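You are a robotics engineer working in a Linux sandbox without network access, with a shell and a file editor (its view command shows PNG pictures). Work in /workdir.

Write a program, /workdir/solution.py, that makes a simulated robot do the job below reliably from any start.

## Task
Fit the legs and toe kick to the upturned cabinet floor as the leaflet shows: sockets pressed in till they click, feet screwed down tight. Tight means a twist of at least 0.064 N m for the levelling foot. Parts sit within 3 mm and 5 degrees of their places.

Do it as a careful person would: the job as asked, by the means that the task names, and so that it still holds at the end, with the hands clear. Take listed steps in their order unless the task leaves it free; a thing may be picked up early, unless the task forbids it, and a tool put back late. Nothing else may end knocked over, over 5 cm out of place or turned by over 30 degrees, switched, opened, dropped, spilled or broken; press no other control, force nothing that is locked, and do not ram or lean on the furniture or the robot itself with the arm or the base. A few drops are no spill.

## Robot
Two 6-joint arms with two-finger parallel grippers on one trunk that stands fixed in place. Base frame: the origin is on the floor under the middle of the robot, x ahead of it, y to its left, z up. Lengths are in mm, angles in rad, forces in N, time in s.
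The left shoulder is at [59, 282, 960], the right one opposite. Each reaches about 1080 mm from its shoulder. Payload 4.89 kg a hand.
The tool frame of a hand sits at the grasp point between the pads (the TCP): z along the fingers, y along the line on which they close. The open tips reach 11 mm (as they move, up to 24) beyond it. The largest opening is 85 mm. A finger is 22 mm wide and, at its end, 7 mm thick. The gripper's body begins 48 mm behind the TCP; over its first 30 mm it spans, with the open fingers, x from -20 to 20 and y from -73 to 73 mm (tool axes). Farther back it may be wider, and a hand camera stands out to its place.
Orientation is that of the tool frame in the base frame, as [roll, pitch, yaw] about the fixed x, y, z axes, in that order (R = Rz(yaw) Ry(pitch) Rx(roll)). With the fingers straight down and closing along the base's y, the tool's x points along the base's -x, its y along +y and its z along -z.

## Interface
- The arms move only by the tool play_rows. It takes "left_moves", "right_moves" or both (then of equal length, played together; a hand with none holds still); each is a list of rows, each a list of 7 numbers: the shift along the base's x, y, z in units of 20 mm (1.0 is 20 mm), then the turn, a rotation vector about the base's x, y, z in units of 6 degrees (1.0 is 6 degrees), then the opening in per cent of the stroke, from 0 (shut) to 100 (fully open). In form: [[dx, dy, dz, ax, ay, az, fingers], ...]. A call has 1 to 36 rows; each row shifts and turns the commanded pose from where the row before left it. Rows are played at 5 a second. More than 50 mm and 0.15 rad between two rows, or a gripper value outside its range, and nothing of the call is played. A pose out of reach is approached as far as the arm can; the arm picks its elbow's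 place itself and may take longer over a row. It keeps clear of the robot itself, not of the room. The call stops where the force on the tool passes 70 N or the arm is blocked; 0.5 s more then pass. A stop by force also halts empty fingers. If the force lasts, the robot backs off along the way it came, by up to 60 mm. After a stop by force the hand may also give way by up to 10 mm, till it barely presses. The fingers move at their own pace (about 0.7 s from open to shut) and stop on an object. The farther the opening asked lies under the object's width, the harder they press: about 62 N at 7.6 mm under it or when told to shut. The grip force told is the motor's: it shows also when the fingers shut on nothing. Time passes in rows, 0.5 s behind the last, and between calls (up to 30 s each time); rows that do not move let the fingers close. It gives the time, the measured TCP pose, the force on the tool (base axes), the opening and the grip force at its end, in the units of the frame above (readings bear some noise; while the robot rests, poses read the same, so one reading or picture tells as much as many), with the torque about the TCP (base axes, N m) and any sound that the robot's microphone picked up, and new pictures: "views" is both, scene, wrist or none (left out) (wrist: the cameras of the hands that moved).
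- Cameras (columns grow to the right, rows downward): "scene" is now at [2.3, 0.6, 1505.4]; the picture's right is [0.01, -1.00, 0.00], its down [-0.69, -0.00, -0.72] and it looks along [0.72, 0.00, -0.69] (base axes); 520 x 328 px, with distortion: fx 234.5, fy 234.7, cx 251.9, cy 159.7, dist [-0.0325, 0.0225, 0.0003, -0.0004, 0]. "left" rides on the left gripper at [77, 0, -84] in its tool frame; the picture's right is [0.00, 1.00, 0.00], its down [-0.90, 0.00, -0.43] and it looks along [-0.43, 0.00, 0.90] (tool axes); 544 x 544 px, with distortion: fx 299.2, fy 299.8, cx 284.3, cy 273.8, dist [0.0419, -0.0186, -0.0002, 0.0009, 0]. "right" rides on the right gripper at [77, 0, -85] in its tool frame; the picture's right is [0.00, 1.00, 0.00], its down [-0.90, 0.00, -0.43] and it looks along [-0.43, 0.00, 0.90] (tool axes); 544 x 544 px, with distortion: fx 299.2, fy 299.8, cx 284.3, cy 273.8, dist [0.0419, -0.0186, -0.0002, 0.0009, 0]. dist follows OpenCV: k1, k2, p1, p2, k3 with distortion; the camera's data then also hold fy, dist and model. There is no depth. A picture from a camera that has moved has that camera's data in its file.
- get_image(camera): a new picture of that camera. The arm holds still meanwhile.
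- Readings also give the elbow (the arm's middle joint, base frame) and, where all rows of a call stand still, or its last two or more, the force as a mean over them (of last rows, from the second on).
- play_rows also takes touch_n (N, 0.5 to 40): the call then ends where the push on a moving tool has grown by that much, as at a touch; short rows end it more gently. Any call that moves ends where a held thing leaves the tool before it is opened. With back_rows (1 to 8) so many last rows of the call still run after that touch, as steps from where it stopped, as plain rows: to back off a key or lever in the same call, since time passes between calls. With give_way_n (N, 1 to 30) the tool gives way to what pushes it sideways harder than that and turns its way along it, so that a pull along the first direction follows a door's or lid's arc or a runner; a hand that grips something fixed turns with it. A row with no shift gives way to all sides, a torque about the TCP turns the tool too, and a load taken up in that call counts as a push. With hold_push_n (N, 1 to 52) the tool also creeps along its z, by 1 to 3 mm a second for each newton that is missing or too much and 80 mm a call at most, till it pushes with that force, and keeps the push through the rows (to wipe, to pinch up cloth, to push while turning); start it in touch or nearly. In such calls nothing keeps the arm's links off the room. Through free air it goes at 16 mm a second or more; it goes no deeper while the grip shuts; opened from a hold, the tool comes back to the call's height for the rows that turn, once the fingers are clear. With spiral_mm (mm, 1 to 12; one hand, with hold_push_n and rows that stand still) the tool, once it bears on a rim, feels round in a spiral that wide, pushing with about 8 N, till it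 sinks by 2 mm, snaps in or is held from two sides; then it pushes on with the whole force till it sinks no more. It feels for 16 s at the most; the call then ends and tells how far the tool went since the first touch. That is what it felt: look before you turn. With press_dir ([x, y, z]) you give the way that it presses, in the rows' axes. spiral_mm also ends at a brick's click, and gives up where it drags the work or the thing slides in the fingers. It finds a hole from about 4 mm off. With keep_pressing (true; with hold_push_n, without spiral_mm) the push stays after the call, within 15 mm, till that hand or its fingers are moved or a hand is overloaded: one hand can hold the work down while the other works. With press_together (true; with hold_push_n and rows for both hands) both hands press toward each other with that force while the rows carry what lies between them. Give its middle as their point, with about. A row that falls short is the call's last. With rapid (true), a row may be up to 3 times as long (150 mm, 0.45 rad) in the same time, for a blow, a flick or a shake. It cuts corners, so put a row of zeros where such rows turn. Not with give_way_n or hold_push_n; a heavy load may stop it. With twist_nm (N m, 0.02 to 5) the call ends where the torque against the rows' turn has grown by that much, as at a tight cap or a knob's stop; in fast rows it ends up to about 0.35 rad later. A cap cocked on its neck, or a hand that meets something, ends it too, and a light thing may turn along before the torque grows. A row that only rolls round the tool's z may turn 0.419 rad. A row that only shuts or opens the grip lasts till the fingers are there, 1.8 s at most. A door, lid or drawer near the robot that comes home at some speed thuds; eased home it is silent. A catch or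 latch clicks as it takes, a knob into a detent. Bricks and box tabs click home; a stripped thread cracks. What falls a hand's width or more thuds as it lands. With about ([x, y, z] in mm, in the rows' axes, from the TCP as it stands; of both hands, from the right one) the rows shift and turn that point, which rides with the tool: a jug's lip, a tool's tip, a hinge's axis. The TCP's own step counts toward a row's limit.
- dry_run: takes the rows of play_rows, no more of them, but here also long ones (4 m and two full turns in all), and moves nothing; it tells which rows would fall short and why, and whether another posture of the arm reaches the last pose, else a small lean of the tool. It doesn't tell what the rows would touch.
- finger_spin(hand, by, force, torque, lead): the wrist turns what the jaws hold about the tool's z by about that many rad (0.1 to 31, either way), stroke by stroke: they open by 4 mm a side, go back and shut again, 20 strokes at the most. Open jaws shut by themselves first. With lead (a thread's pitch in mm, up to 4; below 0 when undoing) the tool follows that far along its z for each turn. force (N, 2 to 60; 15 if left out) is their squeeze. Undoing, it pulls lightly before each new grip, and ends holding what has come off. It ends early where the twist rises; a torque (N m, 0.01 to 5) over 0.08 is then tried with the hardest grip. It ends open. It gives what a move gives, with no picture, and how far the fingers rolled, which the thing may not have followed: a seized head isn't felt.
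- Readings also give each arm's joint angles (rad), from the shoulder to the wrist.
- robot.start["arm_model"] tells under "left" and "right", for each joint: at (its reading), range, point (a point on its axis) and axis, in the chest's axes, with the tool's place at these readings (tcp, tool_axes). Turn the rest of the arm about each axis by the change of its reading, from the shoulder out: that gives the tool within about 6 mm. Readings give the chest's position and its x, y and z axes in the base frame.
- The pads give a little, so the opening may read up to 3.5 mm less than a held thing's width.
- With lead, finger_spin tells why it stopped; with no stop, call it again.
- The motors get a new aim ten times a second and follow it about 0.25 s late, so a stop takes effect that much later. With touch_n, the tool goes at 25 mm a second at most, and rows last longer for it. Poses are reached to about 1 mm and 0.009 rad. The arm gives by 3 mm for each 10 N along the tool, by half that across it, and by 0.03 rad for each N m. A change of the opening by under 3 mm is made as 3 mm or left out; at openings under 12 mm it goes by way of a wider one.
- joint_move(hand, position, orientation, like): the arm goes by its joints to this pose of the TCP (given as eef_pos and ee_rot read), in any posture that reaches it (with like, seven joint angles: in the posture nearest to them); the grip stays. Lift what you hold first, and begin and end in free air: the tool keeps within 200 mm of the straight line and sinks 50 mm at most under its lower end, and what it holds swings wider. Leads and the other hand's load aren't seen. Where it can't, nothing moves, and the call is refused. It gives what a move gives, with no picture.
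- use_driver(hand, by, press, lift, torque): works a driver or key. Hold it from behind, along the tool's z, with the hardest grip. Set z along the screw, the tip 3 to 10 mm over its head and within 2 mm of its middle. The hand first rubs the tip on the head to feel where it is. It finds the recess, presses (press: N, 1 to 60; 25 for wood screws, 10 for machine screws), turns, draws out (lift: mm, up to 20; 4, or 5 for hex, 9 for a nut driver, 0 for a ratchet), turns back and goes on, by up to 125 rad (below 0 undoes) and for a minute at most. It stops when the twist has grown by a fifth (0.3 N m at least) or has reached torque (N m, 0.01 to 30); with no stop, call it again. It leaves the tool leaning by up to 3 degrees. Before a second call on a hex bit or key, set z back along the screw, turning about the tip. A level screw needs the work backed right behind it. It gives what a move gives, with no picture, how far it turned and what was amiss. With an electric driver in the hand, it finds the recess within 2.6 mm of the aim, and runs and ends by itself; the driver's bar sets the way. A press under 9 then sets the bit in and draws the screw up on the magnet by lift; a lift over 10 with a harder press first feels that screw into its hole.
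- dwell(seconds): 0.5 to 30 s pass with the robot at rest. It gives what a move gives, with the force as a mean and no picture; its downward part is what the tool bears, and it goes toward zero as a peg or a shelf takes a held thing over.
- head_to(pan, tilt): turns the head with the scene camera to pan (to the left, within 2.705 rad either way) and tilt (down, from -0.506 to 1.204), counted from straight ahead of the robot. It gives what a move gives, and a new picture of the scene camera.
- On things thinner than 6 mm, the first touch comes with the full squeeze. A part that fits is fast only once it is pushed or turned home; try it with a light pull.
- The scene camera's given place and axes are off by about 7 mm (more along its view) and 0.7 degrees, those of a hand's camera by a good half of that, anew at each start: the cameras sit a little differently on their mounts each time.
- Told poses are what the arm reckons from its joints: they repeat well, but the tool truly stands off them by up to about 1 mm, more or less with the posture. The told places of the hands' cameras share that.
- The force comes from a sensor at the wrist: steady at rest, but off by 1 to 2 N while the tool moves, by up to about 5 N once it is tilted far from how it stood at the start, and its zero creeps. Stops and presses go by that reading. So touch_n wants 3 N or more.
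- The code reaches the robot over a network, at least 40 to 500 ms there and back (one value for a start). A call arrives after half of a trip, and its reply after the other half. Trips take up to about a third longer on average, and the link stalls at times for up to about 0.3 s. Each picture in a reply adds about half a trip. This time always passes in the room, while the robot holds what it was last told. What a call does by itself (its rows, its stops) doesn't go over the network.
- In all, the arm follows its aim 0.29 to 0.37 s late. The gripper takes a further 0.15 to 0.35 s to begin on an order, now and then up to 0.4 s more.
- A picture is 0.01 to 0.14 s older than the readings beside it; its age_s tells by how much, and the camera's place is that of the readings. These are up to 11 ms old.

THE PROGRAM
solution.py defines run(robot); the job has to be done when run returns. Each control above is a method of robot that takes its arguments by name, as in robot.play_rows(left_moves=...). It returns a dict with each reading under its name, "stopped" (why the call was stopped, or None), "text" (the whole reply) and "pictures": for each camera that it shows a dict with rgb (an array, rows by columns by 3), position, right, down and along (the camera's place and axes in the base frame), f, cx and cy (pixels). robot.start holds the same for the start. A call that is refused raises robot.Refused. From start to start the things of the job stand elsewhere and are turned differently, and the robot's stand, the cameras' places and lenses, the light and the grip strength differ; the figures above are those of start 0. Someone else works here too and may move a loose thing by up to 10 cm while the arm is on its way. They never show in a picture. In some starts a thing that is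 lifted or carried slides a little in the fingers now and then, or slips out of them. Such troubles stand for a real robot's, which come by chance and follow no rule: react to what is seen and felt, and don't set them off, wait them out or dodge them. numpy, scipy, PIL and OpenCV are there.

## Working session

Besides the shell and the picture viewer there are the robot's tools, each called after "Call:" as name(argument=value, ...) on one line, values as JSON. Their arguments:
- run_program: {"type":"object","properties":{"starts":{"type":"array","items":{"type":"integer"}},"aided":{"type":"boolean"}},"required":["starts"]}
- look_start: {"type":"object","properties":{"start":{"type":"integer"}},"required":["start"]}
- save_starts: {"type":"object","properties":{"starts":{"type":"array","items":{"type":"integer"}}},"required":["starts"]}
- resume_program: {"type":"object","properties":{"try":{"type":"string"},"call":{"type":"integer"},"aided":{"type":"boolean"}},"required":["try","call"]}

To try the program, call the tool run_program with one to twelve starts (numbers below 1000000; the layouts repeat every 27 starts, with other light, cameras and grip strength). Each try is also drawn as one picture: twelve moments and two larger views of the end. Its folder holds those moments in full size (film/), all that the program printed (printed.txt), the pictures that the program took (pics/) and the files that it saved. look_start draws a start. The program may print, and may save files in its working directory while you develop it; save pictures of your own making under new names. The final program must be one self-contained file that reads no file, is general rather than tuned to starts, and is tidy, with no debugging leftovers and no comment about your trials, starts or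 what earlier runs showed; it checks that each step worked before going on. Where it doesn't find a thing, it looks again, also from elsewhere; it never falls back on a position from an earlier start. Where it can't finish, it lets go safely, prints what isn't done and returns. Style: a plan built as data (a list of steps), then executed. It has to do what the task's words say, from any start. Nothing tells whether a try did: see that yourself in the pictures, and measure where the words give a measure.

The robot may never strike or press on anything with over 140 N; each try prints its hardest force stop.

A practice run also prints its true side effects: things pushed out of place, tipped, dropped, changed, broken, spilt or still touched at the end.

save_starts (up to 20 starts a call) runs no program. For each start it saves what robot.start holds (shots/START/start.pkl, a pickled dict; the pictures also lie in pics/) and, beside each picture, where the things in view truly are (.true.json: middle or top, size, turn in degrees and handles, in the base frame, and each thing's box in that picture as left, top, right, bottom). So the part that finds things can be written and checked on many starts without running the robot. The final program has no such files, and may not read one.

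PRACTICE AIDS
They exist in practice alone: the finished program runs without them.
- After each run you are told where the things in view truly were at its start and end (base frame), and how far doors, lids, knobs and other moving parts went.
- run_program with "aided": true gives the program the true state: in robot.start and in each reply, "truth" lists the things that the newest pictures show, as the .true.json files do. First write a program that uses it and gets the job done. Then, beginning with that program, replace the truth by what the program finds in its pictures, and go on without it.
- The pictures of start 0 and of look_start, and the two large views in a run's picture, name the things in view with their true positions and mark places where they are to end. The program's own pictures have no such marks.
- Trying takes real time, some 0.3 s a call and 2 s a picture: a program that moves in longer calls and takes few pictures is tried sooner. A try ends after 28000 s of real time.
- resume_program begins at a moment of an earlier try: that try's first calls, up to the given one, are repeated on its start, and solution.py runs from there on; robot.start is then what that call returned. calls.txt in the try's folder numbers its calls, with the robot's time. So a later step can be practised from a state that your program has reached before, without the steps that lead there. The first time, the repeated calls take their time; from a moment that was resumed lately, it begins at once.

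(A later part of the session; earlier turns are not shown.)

```bash
cd /workdir; wc -l src/*.py; cat src/00_head.py src/10_geometry.py src/15_parts.py
```

```text
   31 src/00_head.py
  150 src/10_geometry.py
  131 src/15_parts.py
  224 src/20_vision.py
  175 src/25_search.py
  125 src/30_arm.py
  325 src/40_plan.py
  430 src/50_job.py
 1591 total
"""Fits sockets, legs, clips, feet and the toe kick to the upturned cabinet floor.

The hand cameras find every part by fitting its shape to the edges in their pictures. Each part is then
gripped in a way that suits both where it lies and where it goes, measured again in the hand, put in by
feel, and checked. Lengths are in mm, angles in rad, forces in N; a pose is a 4 x 4 matrix.
"""
import copy
import itertools
import math
from dataclasses import dataclass
from functools import cached_property, lru_cache

import cv2
import numpy as np
from scipy import ndimage
from scipy.optimize import least_squares
from scipy.spatial.transform import Rotation

DEG = math.pi / 180
X, Y, Z = np.eye(3)
TABLE_TOP, MAT_TOP, PANEL_TOP = 740.0, 750.0, 768.0


class Setback(Exception):
    """An action did not come off. The step may be tried again, after a look around the point, if one is given."""

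    def __init__(self, what, point=None):
        super().__init__(what)
        self.point = point


# ---------------------------------------------------------------- poses

def length(v):
    return np.linalg.norm(v, axis=-1)


def unit(v):
    return v / np.maximum(length(v), 1e-12)[..., None]


def angle_between(a, b):
    return np.arctan2(length(np.cross(a, b)), (a * b).sum(-1))


def frame(axes=np.eye(3), origin=(0, 0, 0)):
    """Pose, or stack of poses, with these axes (as columns) and this origin."""
    axes, origin = np.asarray(axes, float), np.asarray(origin, float)
    pose = np.zeros(np.broadcast_shapes(axes.shape[:-2], origin.shape[:-1]) + (4, 4))
    pose[..., :3, :3], pose[..., :3, 3], pose[..., 3, 3] = axes, origin, 1
    return pose


def shift(by):
    return frame(origin=by)


def turn(axis, angle=1.0, about=(0, 0, 0)):
    """Turn by the rotation vector axis * angle about a point."""
    vector = np.asarray(angle)[..., None] * axis
    axes = Rotation.from_rotvec(vector.reshape(-1, 3)).as_matrix().reshape(vector.shape + (3,))
    return frame(axes, about - axes @ np.asarray(about, float))


def inverse(pose):
    return np.linalg.inv(pose)


def carried(pose, points):
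    """Points given in a pose's frame, expressed in the outer frame."""
    return points @ np.swapaxes(pose[..., :3, :3], -1, -2) + pose[..., None, :3, 3]


def place_of(pose):
    return pose[..., :3, 3]


def axis_of(pose):
    return pose[..., :3, 2]


def yaw_of(pose):
    return math.atan2(pose[1, 0] - pose[0, 1], pose[0, 0] + pose[1, 1])


def turn_between(a, b):
    """Rotation vector that takes the axes of a to those of b."""
    return Rotation.from_matrix(b[..., :3, :3] @ np.swapaxes(a[..., :3, :3], -1, -2)).as_rotvec()


def swing(a, b):
    """Shortest turn that takes direction a to direction b."""
    return turn(unit(np.cross(a, b) + 1e-9 * X), angle_between(a, b))


def wrapped(angle, period=2 * math.pi):
    return (angle + period / 2) % period - period / 2


# ---------------------------------------------------------------- shapes

def circle(radius, z, x=0.0, y=0.0, count=24):
    a = np.arange(count) * 2 * math.pi / count
    return np.c_[x + radius * np.cos(a), y + radius * np.sin(a), np.full(count, z)]


def hexagon(across, z, count=24):
    """Hexagon with two flats facing along y, drawn with as many points as a circle."""
    a = np.arange(count) * 2 * math.pi / count
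    points = circle(across / 2, z, count=count)
    points[:, :2] /= np.cos(wrapped(a - math.pi / 2, math.pi / 3))[:, None]
    return points


def rectangle(x0, x1, y0, y1, z):
    return np.array([[x0, y0, z], [x1, y0, z], [x1, y1, z], [x0, y1, z]], float)


def loft(*outlines):
    """Closed solid through a row of outlines."""
    ends = [np.broadcast_to(outline.mean(0), outline.shape) for outline in (outlines[0], outlines[-1])]
    return np.array([ends[0], *outlines, ends[1]])


def box(x0, x1, y0, y1, z0, z1):
    return loft(rectangle(x0, x1, y0, y1, z0), rectangle(x0, x1, y0, y1, z1))


def rod(radius, z0, z1, x=0.0, y=0.0, count=24):
    return loft(circle(radius, z0, x, y, count), circle(radius, z1, x, y, count))


def lathed(*profile):
    return loft(*(circle(radius, z) for radius, z in profile))


class Mesh:
    """Faces of some solids, and points along those edges that can show in a picture."""

    def __init__(self, solids, spacing=2.0):
        quads, edges, sides, first = [], [], [], 0
        for solid in solids:
            beside = np.roll(solid, -1, 1)
            quads.append(np.stack([solid[:-1], beside[:-1], beside[1:], solid[1:]], 2).reshape(-1, 4, 3))
            face = first + np.arange(len(quads[-1])).reshape(len(solid) - 1, -1)
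            first += face.size
            for ends, axis in ((solid[1:], 1), (beside[:-1], 0)):
                edges.append(np.stack([solid[:-1], ends], 2).reshape(-1, 2, 3))
                sides.append(np.c_[np.roll(face, 1, axis).ravel(), face.ravel()])
        quads, edges, sides = np.vstack(quads), np.vstack(edges), np.vstack(sides)
        self.normals = unit(np.cross(quads[:, 2] - quads[:, 0], quads[:, 3] - quads[:, 1]))
        self.levels = (self.normals * quads.mean(1)).sum(1)
        self.fences = np.cross(self.normals[:, None], np.roll(quads, -1, 1) - quads)
        self.fence_levels = (self.fences * quads).sum(2)
        run = edges[:, 1] - edges[:, 0]
        flatness = (self.normals[sides[:, 0]] * self.normals[sides[:, 1]]).sum(1)
        counts = np.where((length(run) > 0.3) & (flatness < 0.9999), np.ceil(length(run) / spacing), 0)
        edge = np.repeat(np.arange(len(edges)), counts.astype(int))
        along = np.concatenate([(np.arange(count) + 0.5) / count for count in counts if count])
        self.points = edges[edge, 0] + run[edge] * along[:, None]
        self.tangents, self.sides = unit(run[edge]), sides[edge]
        self.creases = np.select([flatness < 0.55, flatness < 0.85], [0.8, 0.3])[edge]

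    def hides(self, eye, points):
        facing = self.normals @ eye > self.levels
        normals, fences, rays = self.normals[facing], self.fences[facing], points - eye
        reach = (self.levels[facing] - normals @ eye) / np.minimum(rays @ normals.T, -1e-9)
        ray, face = np.nonzero(reach < 1 - 0.5 / length(rays)[:, None])
        hits = eye + rays[ray] * reach[ray, face, None]
        inside = np.einsum('ijk,ik->ij', fences[face], hits) >= self.fence_levels[facing][face] - 1e-6
        return np.bincount(ray[inside.all(1)], minlength=len(points)) > 0

    def shown(self, eye):
        """Points, directions and weights (1 on an outline) of the edges seen from a point of the mesh's frame."""
        facing = (self.normals @ eye > self.levels)[self.sides]
        weights = np.where(facing[:, 0] != facing[:, 1], 1.0, self.creases * facing[:, 0])
        index = np.flatnonzero(weights)
        index = index[~self.hides(eye, self.points[index])]
        return self.points[index], self.tangents[index], weights[index]


def skin(solids, spacing):
    """Points spread over the surfaces of some solids."""
    points = []
    for solid in solids:
        for low, high in zip(solid, solid[1:]):
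            rise = np.linspace(0, 1, math.ceil(length(high - low).max() / spacing) + 1)[:, None, None]
            rings = low + rise * (high - low)
            run = np.roll(rings, -1, 1) - rings
            for part in np.linspace(0, 1, math.ceil(length(run).max() / spacing) + 1)[:-1]:
                points.append((rings + part * run).reshape(-1, 3))
    points = np.vstack(points)
    return points[np.unique((points / (0.6 * spacing)).round(), axis=0, return_index=True)[1]]


def block(x0, x1, y0, y1, z0, z1, corner=0.0):
    """Box with rounded upright edges, as middle, half sizes and corner radius."""
    return [(x0 + x1) / 2, (y0 + y1) / 2, (z0 + z1) / 2, (x1 - x0) / 2, (y1 - y0) / 2, (z1 - z0) / 2, corner]


def drum(radius, z0, z1):
    return block(-radius, radius, -radius, radius, z0, z1, radius)


@dataclass(eq=False)
class Kind:
    """A kind of thing. Its frame has the axes of the panel when the thing is fitted."""
    name: str
    solids: list            # what it looks like
    blocks: list            # what the hand has to keep clear of
    symmetry: int = 1       # turns about z that leave it alike; 0 if it is round

    @cached_property
    def mesh(self):
        return Mesh(self.solids, spacing=max(2.0, self.size / 35))

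    @cached_property
    def cloud(self):
        return skin(self.solids, max(8.0, self.size / 10))

    @cached_property
    def corners(self):
        return np.vstack([solid.reshape(-1, 3) for solid in self.solids])

    @cached_property
    def middle(self):
        return (self.corners.min(0) + self.corners.max(0)) / 2

    @cached_property
    def size(self):
        return length(self.corners - self.middle).max()


STATIONS = {'front left': (-20, 105), 'front right': (-20, -105), 'rear left': (95, 105), 'rear right': (95, -105)}
PEG_HOLES = [(x, y + aside) for x, y in STATIONS.values() for aside in (-16, 16)]

PANEL = Kind('panel',
             [box(-135, 135, -150, 150, -18, 0)] + [rod(5, -1, 0.01, x, y, 12) for x, y in PEG_HOLES],
             [block(-135, 135, -150, 150, -18, 0)])
SOCKET = Kind('socket',
              [box(-23.4, 23.4, -29.5, 29.5, 0.2, 5.2),
               loft(circle(19.3, 5.2), circle(19.3, 30), hexagon(24.4, 30), hexagon(33, 29)),
               rod(4.5, -10, 0, 0, -16, 8), rod(4.5, -10, 0, 0, 16, 8)],
              [block(-24, 24, -30, 30, 0, 5), drum(20, 5, 30), block(-5, 5, -21, 21, -10, 0, 5)], symmetry=2)
LEG = Kind('leg',
           [loft(hexagon(23.8, 0.8), hexagon(23.8, 19.7)), lathed((16, 19.7), (16, 67.3), (15.2, 69.3)),
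            lathed((12.8, 69.3), (12.8, 82.1), (11.2, 84.7))],
           [drum(14, 0, 19.5), drum(16, 19.5, 69), drum(13, 69, 85)], symmetry=6)
CLIP = Kind('clip',
            [np.array([circle(16.5, 0), circle(21.1, 0), circle(21.1, 13.8), circle(16.5, 13.8), circle(16.5, 0)]),
             box(-30.7, -18.6, -11, 11, 0, 7.3),
             loft(rectangle(-35.3, -30.7, -11.1, 11.1, 0), rectangle(-35.3, -30.7, -11.1, 11.1, 23.7),
                  rectangle(-34.1, -32.1, -6.1, 6.1, 34))],
            [drum(21, 0, 14), block(-31, -18, -11, 11, 0, 7.5), block(-35.5, -30.5, -11, 11, 0, 34)])
FOOT = Kind('foot',
            [lathed((18.6, 0), (19.5, 4), (19.5, 29.2)), lathed((25, 29.2), (25, 34.3), (23.6, 36))],
            [drum(20, 0, 29), drum(25, 29, 36)], symmetry=0)
BOARD = Kind('toe kick',
             [box(-7.8, 7.8, -149.7, 149.7, 0, 103), box(7.8, 15.5, -120, -90, 40, 62.5), box(7.8, 15.5, 90, 120, 40, 62.5)],
             [block(-8, 8, -150, 150, 0, 103), block(8, 16, -120, -90, 40, 63), block(8, 16, 90, 120, 40, 63)])
LEAFLET = Kind('leaflet',
               [loft(*(rectangle(0, depth, -210, 210, z) for depth, z in ((5, 0), (170, 93), (5, 297))))],
               [block(-2, 170, -212, 212, -5, 305)])
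RESTS = ([(x - 3, x + 3, 193, 352, -18, -8) for x in (-132, -98, -42, -8)] + [(35, 150, -345, -205, -18, -6)]
         + [(x - 15, x + 15, y, y + 11, -18, 4) for x in (-60, 60) for y in (385, 414)])
TABLE = Kind('table',
             [box(*rest) for rest in RESTS],
             [block(*rest) for rest in RESTS] + [block(-175, 175, -440, 440, -28, -18), block(-300, 600, -700, 700, -128, -28)])


@dataclass(eq=False)
class Thing:
    kind: Kind
    pose: np.ndarray
    merit: float = 1.0      # how well the pictures bear it out

    @property
    def middle(self):
        return carried(self.pose, self.kind.middle[None])[0]


def finger_tip(width):
    """How far the finger tips reach beyond the TCP at this opening."""
    return math.sqrt(57.15 ** 2 - (width / 2 - 5) ** 2) - 32.7


@lru_cache(maxsize=None)
def gripper(width):
    """The fingers, their links and the palm, in the tool's frame."""
    tip, gap = finger_tip(width), width / 2
    solids = [box(-20, 20, -42, 42, -100, -48)]
    for side in (1, -1):
        for sections in ([(11, gap, gap + 14, tip - 38), (11, gap, gap + 12, tip - 14), (11, gap, gap + 7.5, tip)],
                         [(20, 6, 70, -75), (20, gap + 9, gap + 33, tip - 45), (14, gap + 4, gap + 19, tip - 32)]):
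            solids.append(loft(*(rectangle(-x, x, *sorted((side * y0, side * y1)), z) for x, y0, y1, z in sections)))
    return Kind('gripper', solids, [])


@lru_cache(maxsize=None)
def hand_balls(width):
    """Balls (x, y, z, radius) that cover the hand, its camera and its cable plug, in the tool's frame."""
    tip, gap = finger_tip(width), width / 2
    half = [(x, gap + y, tip - back, 2) for x in (-9, 0, 9)
            for y, back in ((2, 2), (5.5, 2), (2, 10), (9, 10), (2, 20), (11, 20), (2, 32))]
    half += [(x, y, z, radius) for x in (-7, 7)
             for y, z, radius in ((gap + 13, tip - 32, 8), (gap + 22, tip - 46, 13), (gap / 2 + 40, tip / 2 - 58, 15),
                                  (55, -72, 17), (26, -66, 21))]
    half += [(72, 8, -99, 24), (88, 8, -99, 24), (-40, 8, -92, 22), (-40, 8, -108, 22)]
    middle = [(0, 0, -68, 22), (0, 0, -118, 45), (0, 0, -155, 45), (0, 0, -195, 48)]
    return np.vstack([half, np.multiply(half, (1, -1, 1, 1)), middle])
```

```bash
cd /workdir; cat src/50_job.py
```

```text
# ---------------------------------------------------------------- the job

RESTING = np.array([4, 4, 0.3, 1.5 * DEG, 1.5 * DEG, 10 * DEG])     # how far off a part may be that lies loose
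SEATED = np.array([1, 1, 2, 0.7 * DEG, 0.7 * DEG, 10 * DEG])         # and one that is in its seat
TIGHT = 0.15        # N m; the twist to which a foot is screwed down


class Job:
    def __init__(self, robot):
        self.robot = robot
        self.arms = self.left, self.right = Arm(robot, 'left'), Arm(robot, 'right')
        self.bench = Bench()
        self.overviews = {}
        self.attempt = 0

    def carry_out(self, step):
        setback = None
        for self.attempt in range(8):
            try:
                if setback:
                    self.recover(setback)
                step.action(self, *step.arguments)
                return True
            except (Setback, self.robot.Refused) as error:
                setback = error
        print(f'Gave up: {setback}.')
        return False

    def recover(self, setback):
        """Empties the hands, and looks again where things are not as they were thought to be."""
        for arm in self.arms:
            if arm.held:
                self.put_down(arm, self.bench.rests(arm.held.kind))
        if getattr(setback, 'point', None) is not None:
            self.look_around(setback.point)

    def withdraw(self):
        """Sets down what is still held and takes both hands clear."""
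        for arm in sorted(self.arms, key=lambda arm: -arm.pose[0, 3]):
            try:
                if arm.held:
                    self.put_down(arm, self.bench.rests(arm.held.kind))
                self.drive(arm, arm.parking())
            except (Setback, self.robot.Refused):
                if arm.held:
                    arm.play(arm.through([shift(-250 * Z) @ arm.pose], step=4), touch_n=4)
                    arm.play(opening=arm.width + PLAY, rest=1)
                arm.play(arm.through([backed(arm.pose, 100)]))

    # ------------------------------------------------------------ moving

    def drive(self, arm, goal, opening=None, look=False):
        if look or not arm.at(goal, 1):
            arm.play(route(arm, goal, max(arm.width, opening or 0), self.bench), opening, rest=int(not look), look=look)
            self.check_grip(arm)
            if not arm.at(goal):
                raise Setback(f'the {arm.name} hand was stopped on its way', place_of(arm.pose))

    def travel(self, arm, goal, opening=None, look=False):
        """The same, with the other arm out of the way."""
        other = self.left if arm is self.right else self.right
        if not other.at(other.parking(), 30):
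            self.drive(other, other.parking())
        self.drive(arm, goal, opening, look)

    def check_grip(self, arm):
        if arm.held and not arm.gripping():
            lost, arm.held = arm.load(), None
            arm.play(arm.through([backed(arm.pose, 40)]))
            raise Setback(f'a {lost.kind.name} slipped out of the fingers', lost.middle)

    def nearer_arm(self, point):
        return self.left if point[1] > self.bench.panel.pose[1, 3] else self.right

    # ------------------------------------------------------------ looking

    def look_from(self, arm, point, yaw=0.0):
        """A picture with the fingers down at a point, or as near to it as the hand may go."""
        for back in range(0, 400, 30):
            pose = arm.pointing_down(point + back * unit((arm.base - point) * [1, 1, 0]), yaw)
            if (pose[2, 2] < -0.85 and arm.posture(pose).possible()
                    and clearance(arm, pose, OPEN, self.bench.things(), arm.held) > MARGIN):
                break
        self.travel(arm, pose, None if arm.held else OPEN, look=True)
        return arm.view

    def follow_panel(self, arm, views=None):
        """Keeps track of the panel in the arm's newest pictures, and finds it anew if it has gone too far for that."""
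        bench = self.bench
        if not bench.track(views or [arm.view], [arm.load()] if arm.held else []):
            views = [self.look_from(arm, place_of(bench.panel.pose) + [-110, y, 240]) for y in (90, -90)]
            bench.move_panel(spot_panel(views))
            bench.track(views)
            raise Setback('the panel has moved', bench.panel.middle)

    def find_panel(self, name):
        """Finds the panel, and from it how this hand's camera sits on its mount."""
        arm = getattr(self, name)
        x, y = ((690, 20), (620, 130), (720, -90))[self.attempt % 3]
        views = [self.look_from(arm, np.array([x, arm.side * y, 975]))]
        panel = spot_panel(views)
        views += [self.look_from(arm, place_of(panel) + [x, arm.side * y, z], arm.side * yaw * DEG)
                  for x, y, z, yaw in ((-60, 20, 182, 90), (-10, 100, 182, -90), (-20, 110, 132, -20))]
        mount, pose = calibrated(views, panel)
        if agreement(Thing(PANEL, pose), views)[0] < SURE:
            raise Setback('the panel is not in sight')
        arm.mount, arm.wood, self.overviews[arm] = mount, wood_level(views, Thing(PANEL, pose)), views[2:]
        self.bench.panel, self.bench.fixtures = Thing(PANEL, pose), [Thing(TABLE, pose)]

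    def look_over_side(self, name):
        arm = getattr(self, name)
        self.overviews[arm] += [self.look_from(arm, place_of(self.bench.panel.pose) + [x, arm.side * y, 192])
                                for x, y in ((-110, 480), (10, 490), (130, 480), (120, 270), (10, 250), (-110, 250))]

    def list_parts(self):
        bench = self.bench
        bench.fixtures.append(spot_leaflet(sum(self.overviews.values(), []), bench.panel.pose))
        for arm in self.arms:
            corners = place_of(bench.panel.pose) + [[-230, arm.side * 140, 0], [350, arm.side * 570, 0]]
            bench.take_stock(self.overviews.pop(arm), corners.min(0), corners.max(0))

    def look_around(self, point):
        """Takes stock anew within a hand's length or two of a point."""
        arm = self.nearer_arm(point)
        views = [self.look_from(arm, np.array([point[0] + x, point[1] + y, 965]))
                 for x, y in ((-60, -70), (-60, 70), (70, 70), (70, -70))]
        self.follow_panel(arm, views)
        self.bench.take_stock(views, point - 200, point + 200)

    def spare_parts(self, kind):
        """The loose parts of a kind, searching the table if none is known; one that lies on the panel goes first."""
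        bench = self.bench
        points = bench.unexplained[::-1] + [place_of(bench.panel.pose) + [x, y, 0]
                                            for y in (0, 260, -260, 480, -480) for x in (-90, 150)]
        while not (parts := [part for part in bench.loose if part.kind is kind]):
            if not points:
                raise Setback(f'no {kind.name} is in sight')
            self.look_around(points[0])
            points = [point for point in points if length((point - points[0])[:2]) > 90]
        return [part for part in parts if bench.on_panel(part)][:1] or parts

    def behold(self, arm, part, slack=RESTING):
        """Measures a part anew in the arm's newest picture; gives the move that takes it there."""
        seen = max((settled(part.kind, part.pose, [arm.view], self.bench.things(part), slack, **search)
                    for search in ({}, {'rough': (), 'fine': (8, 6, 4, 3, 2, 1.5)})), key=lambda thing: thing.merit)
        if seen.merit < THERE:
            raise Setback(f'a {part.kind.name} is not where it was', part.middle)
        if angle_between(axis_of(seen.pose), Z) < 2.5 * DEG:
            seen.pose = shift(seen.middle) @ swing(axis_of(seen.pose), Z) @ shift(-seen.middle) @ seen.pose
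        before, part.pose = part.pose, seen.pose
        spin = yaw_of(inverse(before) @ part.pose) if part.kind in ROUND_GRIPPED else 0.0
        return part.pose @ turn(Z, -spin) @ inverse(before)

    def behold_whole(self, arm, part):
        """The same from far enough off to see both ends of a long part."""
        self.look_from(arm, part.middle + [-70, 0, 180])
        return self.behold(arm, part)

    def check_neighbours(self, arm, part):
        for other in self.bench.loose:
            others = self.bench.things(other)
            if other is not part and length(other.middle - part.middle) < 130 and arm.view.sight(other.middle, others) > 0.6:
                if settled(other.kind, other.pose, [arm.view], others, RESTING).merit < 0.7 * THERE:
                    raise Setback(f'a {other.kind.name} is not where it was', other.middle)

    def gauge(self, arm):
        """Measures in the arm's newest picture how the held part sits in the fingers."""
        seen = gauged(arm.load(), arm.view, self.bench.things())
        if seen.merit < 0.3:
            raise Setback(f'the {seen.kind.name} does not sit in the fingers as it should')
        arm.held.pose = inverse(arm.pose) @ seen.pose

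    # ------------------------------------------------------------ handling

    def grip(self, arm, part, tool, width):
        """Takes a last look at a part, feels in along the fingers and closes them; gives the part's pose in the hand."""
        if part.kind is BOARD:
            tool = self.behold_whole(arm, part) @ tool
        self.travel(arm, backed(tool), width + PLAY, look=True)
        tool = self.behold(arm, part) @ tool
        self.check_neighbours(arm, part)
        if clearance(arm, tool, width + PLAY, self.bench.things(part)) < -1:
            raise Setback(f'there is no room to grip the {part.kind.name} this way')
        arm.play(arm.through([backed(tool, 50)]), rest=1)
        arm.unloaded = arm.force
        if not arm.play(arm.line(backed(tool, 50), tool, step=4.5), touch_n=5):
            short = length(place_of(tool - arm.pose))
            arm.play(arm.through([backed(arm.pose, 2 if short < 4 else STANDOFF)]))
            if short >= 4:
                raise Setback(f'the fingers met something on their way to a {part.kind.name}', part.middle)
        arm.play(opening=width - SQUEEZE, rest=3)
        if not arm.gripping() or arm.width > width + 7:
            self.open_and_leave(arm, width)
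            raise Setback(f'the fingers did not close on the {part.kind.name}', part.middle)
        return inverse(tool @ shift(place_of(inverse(tool) @ arm.pose) * [1, 0, 1])) @ part.pose

    def open_and_leave(self, arm, width):
        arm.play(opening=max(width + PLAY, arm.width + 6), rest=1)
        arm.play(arm.through([backed(arm.pose)], step=25), look=True)

    def comes_free(self, arm):
        """Lifts the held part a little; if the panel would come with it, goes back down."""
        start = arm.pose
        arm.play(arm.through([shift(14 * Z) @ start], step=5), rest=1)
        self.check_grip(arm)
        fast = arm.unloaded[2] - arm.force[2] > (9 if arm.held.kind is BOARD else 4.5)
        if fast:
            arm.play(arm.through([start], step=5))
        return not fast

    def pick_up(self, transfer):
        arm, part = transfer.arm, transfer.part
        arm.held = Thing(part.kind, self.grip(arm, part, transfer.tool, transfer.width))
        self.bench.loose.remove(part)
        start, lifts = arm.pose, shift(np.arange(25, 111, 5)[:, None] * Z)
        low = ((gaps(carried(lifts @ part.pose, part.kind.cloud), 0, self.bench.things()).min(1) < 10)[:-1]
               & arm.posture(lifts @ start).possible()[1:])
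        if not self.comes_free(arm):
            self.let_go(arm, self.bench.local(part.pose), RESTING)
            raise Setback(f'the {part.kind.name} is held fast', part.middle)
        arm.play(arm.through([lifts[np.argmin(np.r_[low, False])] @ start], step=10))
        self.check_grip(arm)

    def aim(self, arm, targets, entry):
        """The best of the tool poses that put the held part at one of some poses in the panel's frame."""
        tools = self.bench.panel.pose @ targets @ inverse(arm.held.pose)
        costs = stance(arm, tools, np.full(len(tools), round(arm.width)), self.bench.things(), entry)
        if not np.isfinite(costs).any():
            raise Setback(f'the {arm.held.kind.name} cannot be set down as it is held')
        return tools[np.argmin(costs + 0.3 * length(turn_between(arm.pose, tools)))]

    def line_up(self, arm, targets, seat, support=None):
        """Measures the held part and its place in one picture and brings it over it; gives the tool pose that puts it in."""
        bench, above = self.bench, shift(seat.entry * Z)
        tool = self.aim(arm, targets, seat.entry)
        rim = np.array([*arm.load(tool).pose[:2, 3], PANEL_TOP + seat.rim])
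        self.travel(arm, vantage(arm, above @ tool, rim + 9 * Z, bench), look=True)
        self.gauge(arm)
        self.follow_panel(arm)
        tool = self.aim(arm, targets, seat.entry)
        if support:
            seen = fitted(support, [arm.view], [1, 1, 0.2, 0.4 * DEG, 0.4 * DEG, DEG], [*bench.things(), arm.load()], (3, 2, 1.5))
            tool = shift((carried(seen @ inverse(support.pose), rim[None])[0] - rim) * [1, 1, 0]) @ tool
        self.travel(arm, above @ tool)
        return tool

    def lower(self, arm, tool, height, beyond=5.0):
        """Lowers the held part along its way until it bears; tells how far short of the tool pose it stays."""
        arm.unloaded, arm.heard = arm.force, ''
        arm.play(arm.line(shift(height * Z) @ tool, shift(-beyond * Z) @ tool, step=3), touch_n=4)
        self.check_grip(arm)
        return arm.pose[2, 3] - tool[2, 3]

    def let_go(self, arm, local, slack):
        """Opens the hand, leaves, and checks that the part stays at a pose in the panel's frame."""
        part, arm.held = arm.load(), None
        self.bench.loose.append(part)
        self.open_and_leave(arm, arm.width)
        if part.kind is BOARD:
            self.look_from(arm, part.middle + [-70, 0, 180])
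        self.follow_panel(arm)
        part.pose = self.bench.panel.pose @ local
        self.behold(arm, part, slack)

    def put_down(self, arm, rests):
        """Leaves the held part on the panel, in one of some poses."""
        kind = arm.held.kind
        self.check_grip(arm)
        if not len(rests):
            raise Setback(f'there is no room to put the {kind.name} down')
        targets = np.concatenate([twins(kind, rest, 18 if kind in ROUND_GRIPPED else None) for rest in rests])
        tool = self.line_up(arm, targets, Seat(0, 12, 0))
        self.lower(arm, tool, 12, beyond=8)
        arm.relax()
        self.let_go(arm, self.bench.local(arm.load(tool).pose), RESTING)

    def insert(self, arm, kind, tool, searching):
        """Feels the held part into its seat, if asked to also in a spiral; tells whether it is home."""
        def home():
            return 'snap' in arm.heard if kind is SOCKET else arm.pose[2, 3] - tool[2, 3] < seat.entered

        seat = SEATS[kind]
        self.lower(arm, tool, seat.entry)
        for options in ({}, {'spiral_mm': 3})[:1 + searching]:
            if not home():
                arm.play(rest=10, hold_push_n=seat.push, press_dir=[0, 0, -1], **options)
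                arm.relax()
                self.check_grip(arm)
        return home()

    def put_in(self, arm, kind, place):
        seat, bench = SEATS[kind], self.bench
        for searching in (False, True, True):
            tool = self.line_up(arm, twins(kind, seat_of(kind, place)), seat, bench.fitted.get((seat.support, place)))
            if self.insert(arm, kind, tool, searching) or not self.comes_free(arm):
                return self.let_go(arm, bench.local(arm.load(tool).pose), SEATED)
            arm.play(arm.through([shift(seat.entry * Z) @ tool], step=6))
            self.check_grip(arm)
        raise Setback(f'the {kind.name} does not go in')

    def accept(self, kind, place):
        """Books a part that is seen to sit in its seat; tells whether there is one."""
        bench, seat = self.bench, seat_of(kind, place)
        for part in bench.loose:
            error = inverse(seat) @ bench.local(part.pose)
            spin = wrapped(yaw_of(error), 2 * math.pi / (kind.symmetry or 360))
            if (part.kind is kind and length(error[:2, 3]) < 3.5 and abs(error[2, 3] + 2) < 5
                    and angle_between(axis_of(error), Z) < 5 * DEG and abs(spin) < (4 if kind in (SOCKET, BOARD) else 31) * DEG):
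                bench.loose.remove(part)
                part.pose = bench.panel.pose @ seat @ turn(Z, spin * (kind is CLIP))
                bench.fitted[kind, place] = part
                return True
        return False

    # ------------------------------------------------------------ steps

    def fit(self, kind, place):
        """Brings a part to its seat, by way of rests on the panel where one grip will not do."""
        for _ in range(5):
            if self.accept(kind, place):
                return
            parts = self.spare_parts(kind)
            transfer = plan_transfer(self.arms, self.bench, parts, seat_of(kind, place))
            if not np.isfinite(transfer.cost):
                raise Setback(f'no {kind.name} can be reached', parts[0].middle)
            self.pick_up(transfer)
            if transfer.rest is None:
                self.put_in(transfer.arm, kind, place)
            else:
                self.put_down(transfer.arm, transfer.rest[None])
        raise Setback(f'the {kind.name} does not stay in its place')

    def tighten(self, place):
        """Screws a foot down in strokes about its own axis until the wrist feels the twist."""
        bench, foot, width = self.bench, self.bench.fitted[FOOT, place], HOLDS[FOOT][0].width
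        strokes = plan_strokes(self.arms, foot, bench.things(foot))
        arm, angle, feeling, tight = strokes.arm, strokes.entry, 0, False

        def tool_at(angles):
            return shift(place_of(foot.pose)) @ turn(Z, angles) @ strokes.grip

        def open_and_swing(to, *then):
            way = tool_at(np.linspace(angle, to, math.ceil(abs(to - angle) / strokes.step + 0.01) + 1)[1:])
            arm.play([arm.pose, *way], [width + PLAY + 3] * (len(way) + 2) + list(then), rest=1 + len(then))

        self.grip(arm, foot, tool_at(angle), width)
        untwisted = arm.torque[2]
        for _ in range(60):
            if angle - strokes.last < 0.06:
                open_and_swing(strokes.first, width - SQUEEZE)
                untwisted, angle = arm.torque[2], strokes.first
            loose = (bench.local(foot.pose)[2, 3] - FOOT_SCREWED) / LEAD - 2.0
            if loose < -12 or not arm.gripping():
                break
            by, pace = (0.05, 0.05) if feeling else (loose, strokes.step) if loose > 0.2 else (2.0, 0.07)
            by, start = min(by, angle - strokes.last), arm.pose
            parts = np.linspace(0, by, math.ceil(by / pace) + 1)[1:]
            path = shift(-1.15 * LEAD * parts[:, None] * Z) @ turn(Z, -parts, place_of(start @ inverse(strokes.grip))) @ start
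            ran = arm.play(path, rest=3 * bool(feeling), twist_nm=2 * TIGHT if feeling else 0.09)
            turned = by / 2 + wrapped(-yaw_of(arm.pose @ inverse(start)) - by / 2)
            angle, foot.pose = angle - turned, shift(-turned * LEAD * Z) @ foot.pose
            tight = feeling and (not ran or arm.torque[2] - untwisted > TIGHT)
            if tight:
                break
            feeling = max(feeling - 1, 0) if ran else 12
        open_and_swing(strokes.entry)
        arm.play(arm.through([backed(arm.pose)], step=25), look=True)
        height = max(bench.local(foot.pose)[2, 3], FOOT_SCREWED)
        foot.pose = bench.panel.pose @ shift([*PLACES[place], height])
        self.follow_panel(arm)
        self.behold(arm, foot)
        if not tight or height > FOOT_SCREWED + 1.5:
            raise Setback('the foot is not down tight')

    def straighten(self, place):
        """Turns a clip on its leg until its tongue faces the front."""
        bench, clip = self.bench, self.bench.fitted[CLIP, place]
        for _ in range(4):
            arm = self.nearer_arm(clip.middle)
            tongue = carried(clip.pose, np.array([[-40, 0, 25]]))[0]
            self.travel(arm, vantage(arm, arm.pointing_down(tongue + 60 * Z), tongue, bench, clip), OPEN, look=True)
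            self.follow_panel(arm)
            self.behold(arm, clip, [0.5, 0.5, 0.5, 0.3 * DEG, 0.3 * DEG, 15 * DEG])
            if abs(yaw_of(bench.local(clip.pose))) < 3 * DEG:
                return
            grips, widths, costs = grips_of(CLIP)
            poses = np.array([clip.pose, bench.panel.pose @ seat_of(CLIP, place)])[:, None] @ grips
            costs = costs + stance(arm, poses, widths, bench.things(clip), 0).sum(0)
            if not np.isfinite(costs.min()):
                break
            self.grip(arm, clip, poses[0, costs.argmin()], widths[costs.argmin()])
            back = turn(Z, -yaw_of(bench.local(clip.pose)), place_of(clip.pose))
            arm.play(arm.line(arm.pose, back @ arm.pose, turn_step=0.03), rest=1)
            clip.pose = back @ clip.pose
            self.open_and_leave(arm, widths[costs.argmin()])
        raise Setback('the clip does not face the front')


@dataclass(frozen=True)
class Step:
    name: str
    action: object
    arguments: tuple = ()


FAR_FROM_LEFT_FIRST = ('rear right', 'rear left', 'front right', 'front left')
FAR_FROM_RIGHT_FIRST = ('rear left', 'rear right', 'front left', 'front right')
FRONT = ('front right', 'front left')
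PLAN = [
    Step('find the panel with the right camera', Job.find_panel, ('right',)),
    Step('look over the right side', Job.look_over_side, ('right',)),
    Step('find the panel with the left camera', Job.find_panel, ('left',)),
    Step('look over the left side', Job.look_over_side, ('left',)),
    Step('list the parts', Job.list_parts),
    *(Step(f'press in the {place} socket', Job.fit, (SOCKET, place)) for place in FAR_FROM_LEFT_FIRST),
    *(Step(f'put in the {place} leg', Job.fit, (LEG, place)) for place in FAR_FROM_RIGHT_FIRST),
    *(Step(f'slide on the {place} clip', Job.fit, (CLIP, place)) for place in FRONT),
    *(Step(f'set on the {place} foot', Job.fit, (FOOT, place)) for place in FAR_FROM_RIGHT_FIRST),
    *(Step(f'screw down the {place} foot', Job.tighten, (place,)) for place in sorted(STATIONS, key=lambda place: 'left' in place)),
    *(Step(f'straighten the {place} clip', Job.straighten, (place,)) for place in FRONT),
    Step('slide the toe kick down on the tongues', Job.fit, (BOARD, 'front')),
]


def run(robot):
    job = Job(robot)
    undone = list(itertools.dropwhile(job.carry_out, PLAN))
    job.withdraw()
    for step in undone:
        print(f'Not done: {step.name}.')
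```

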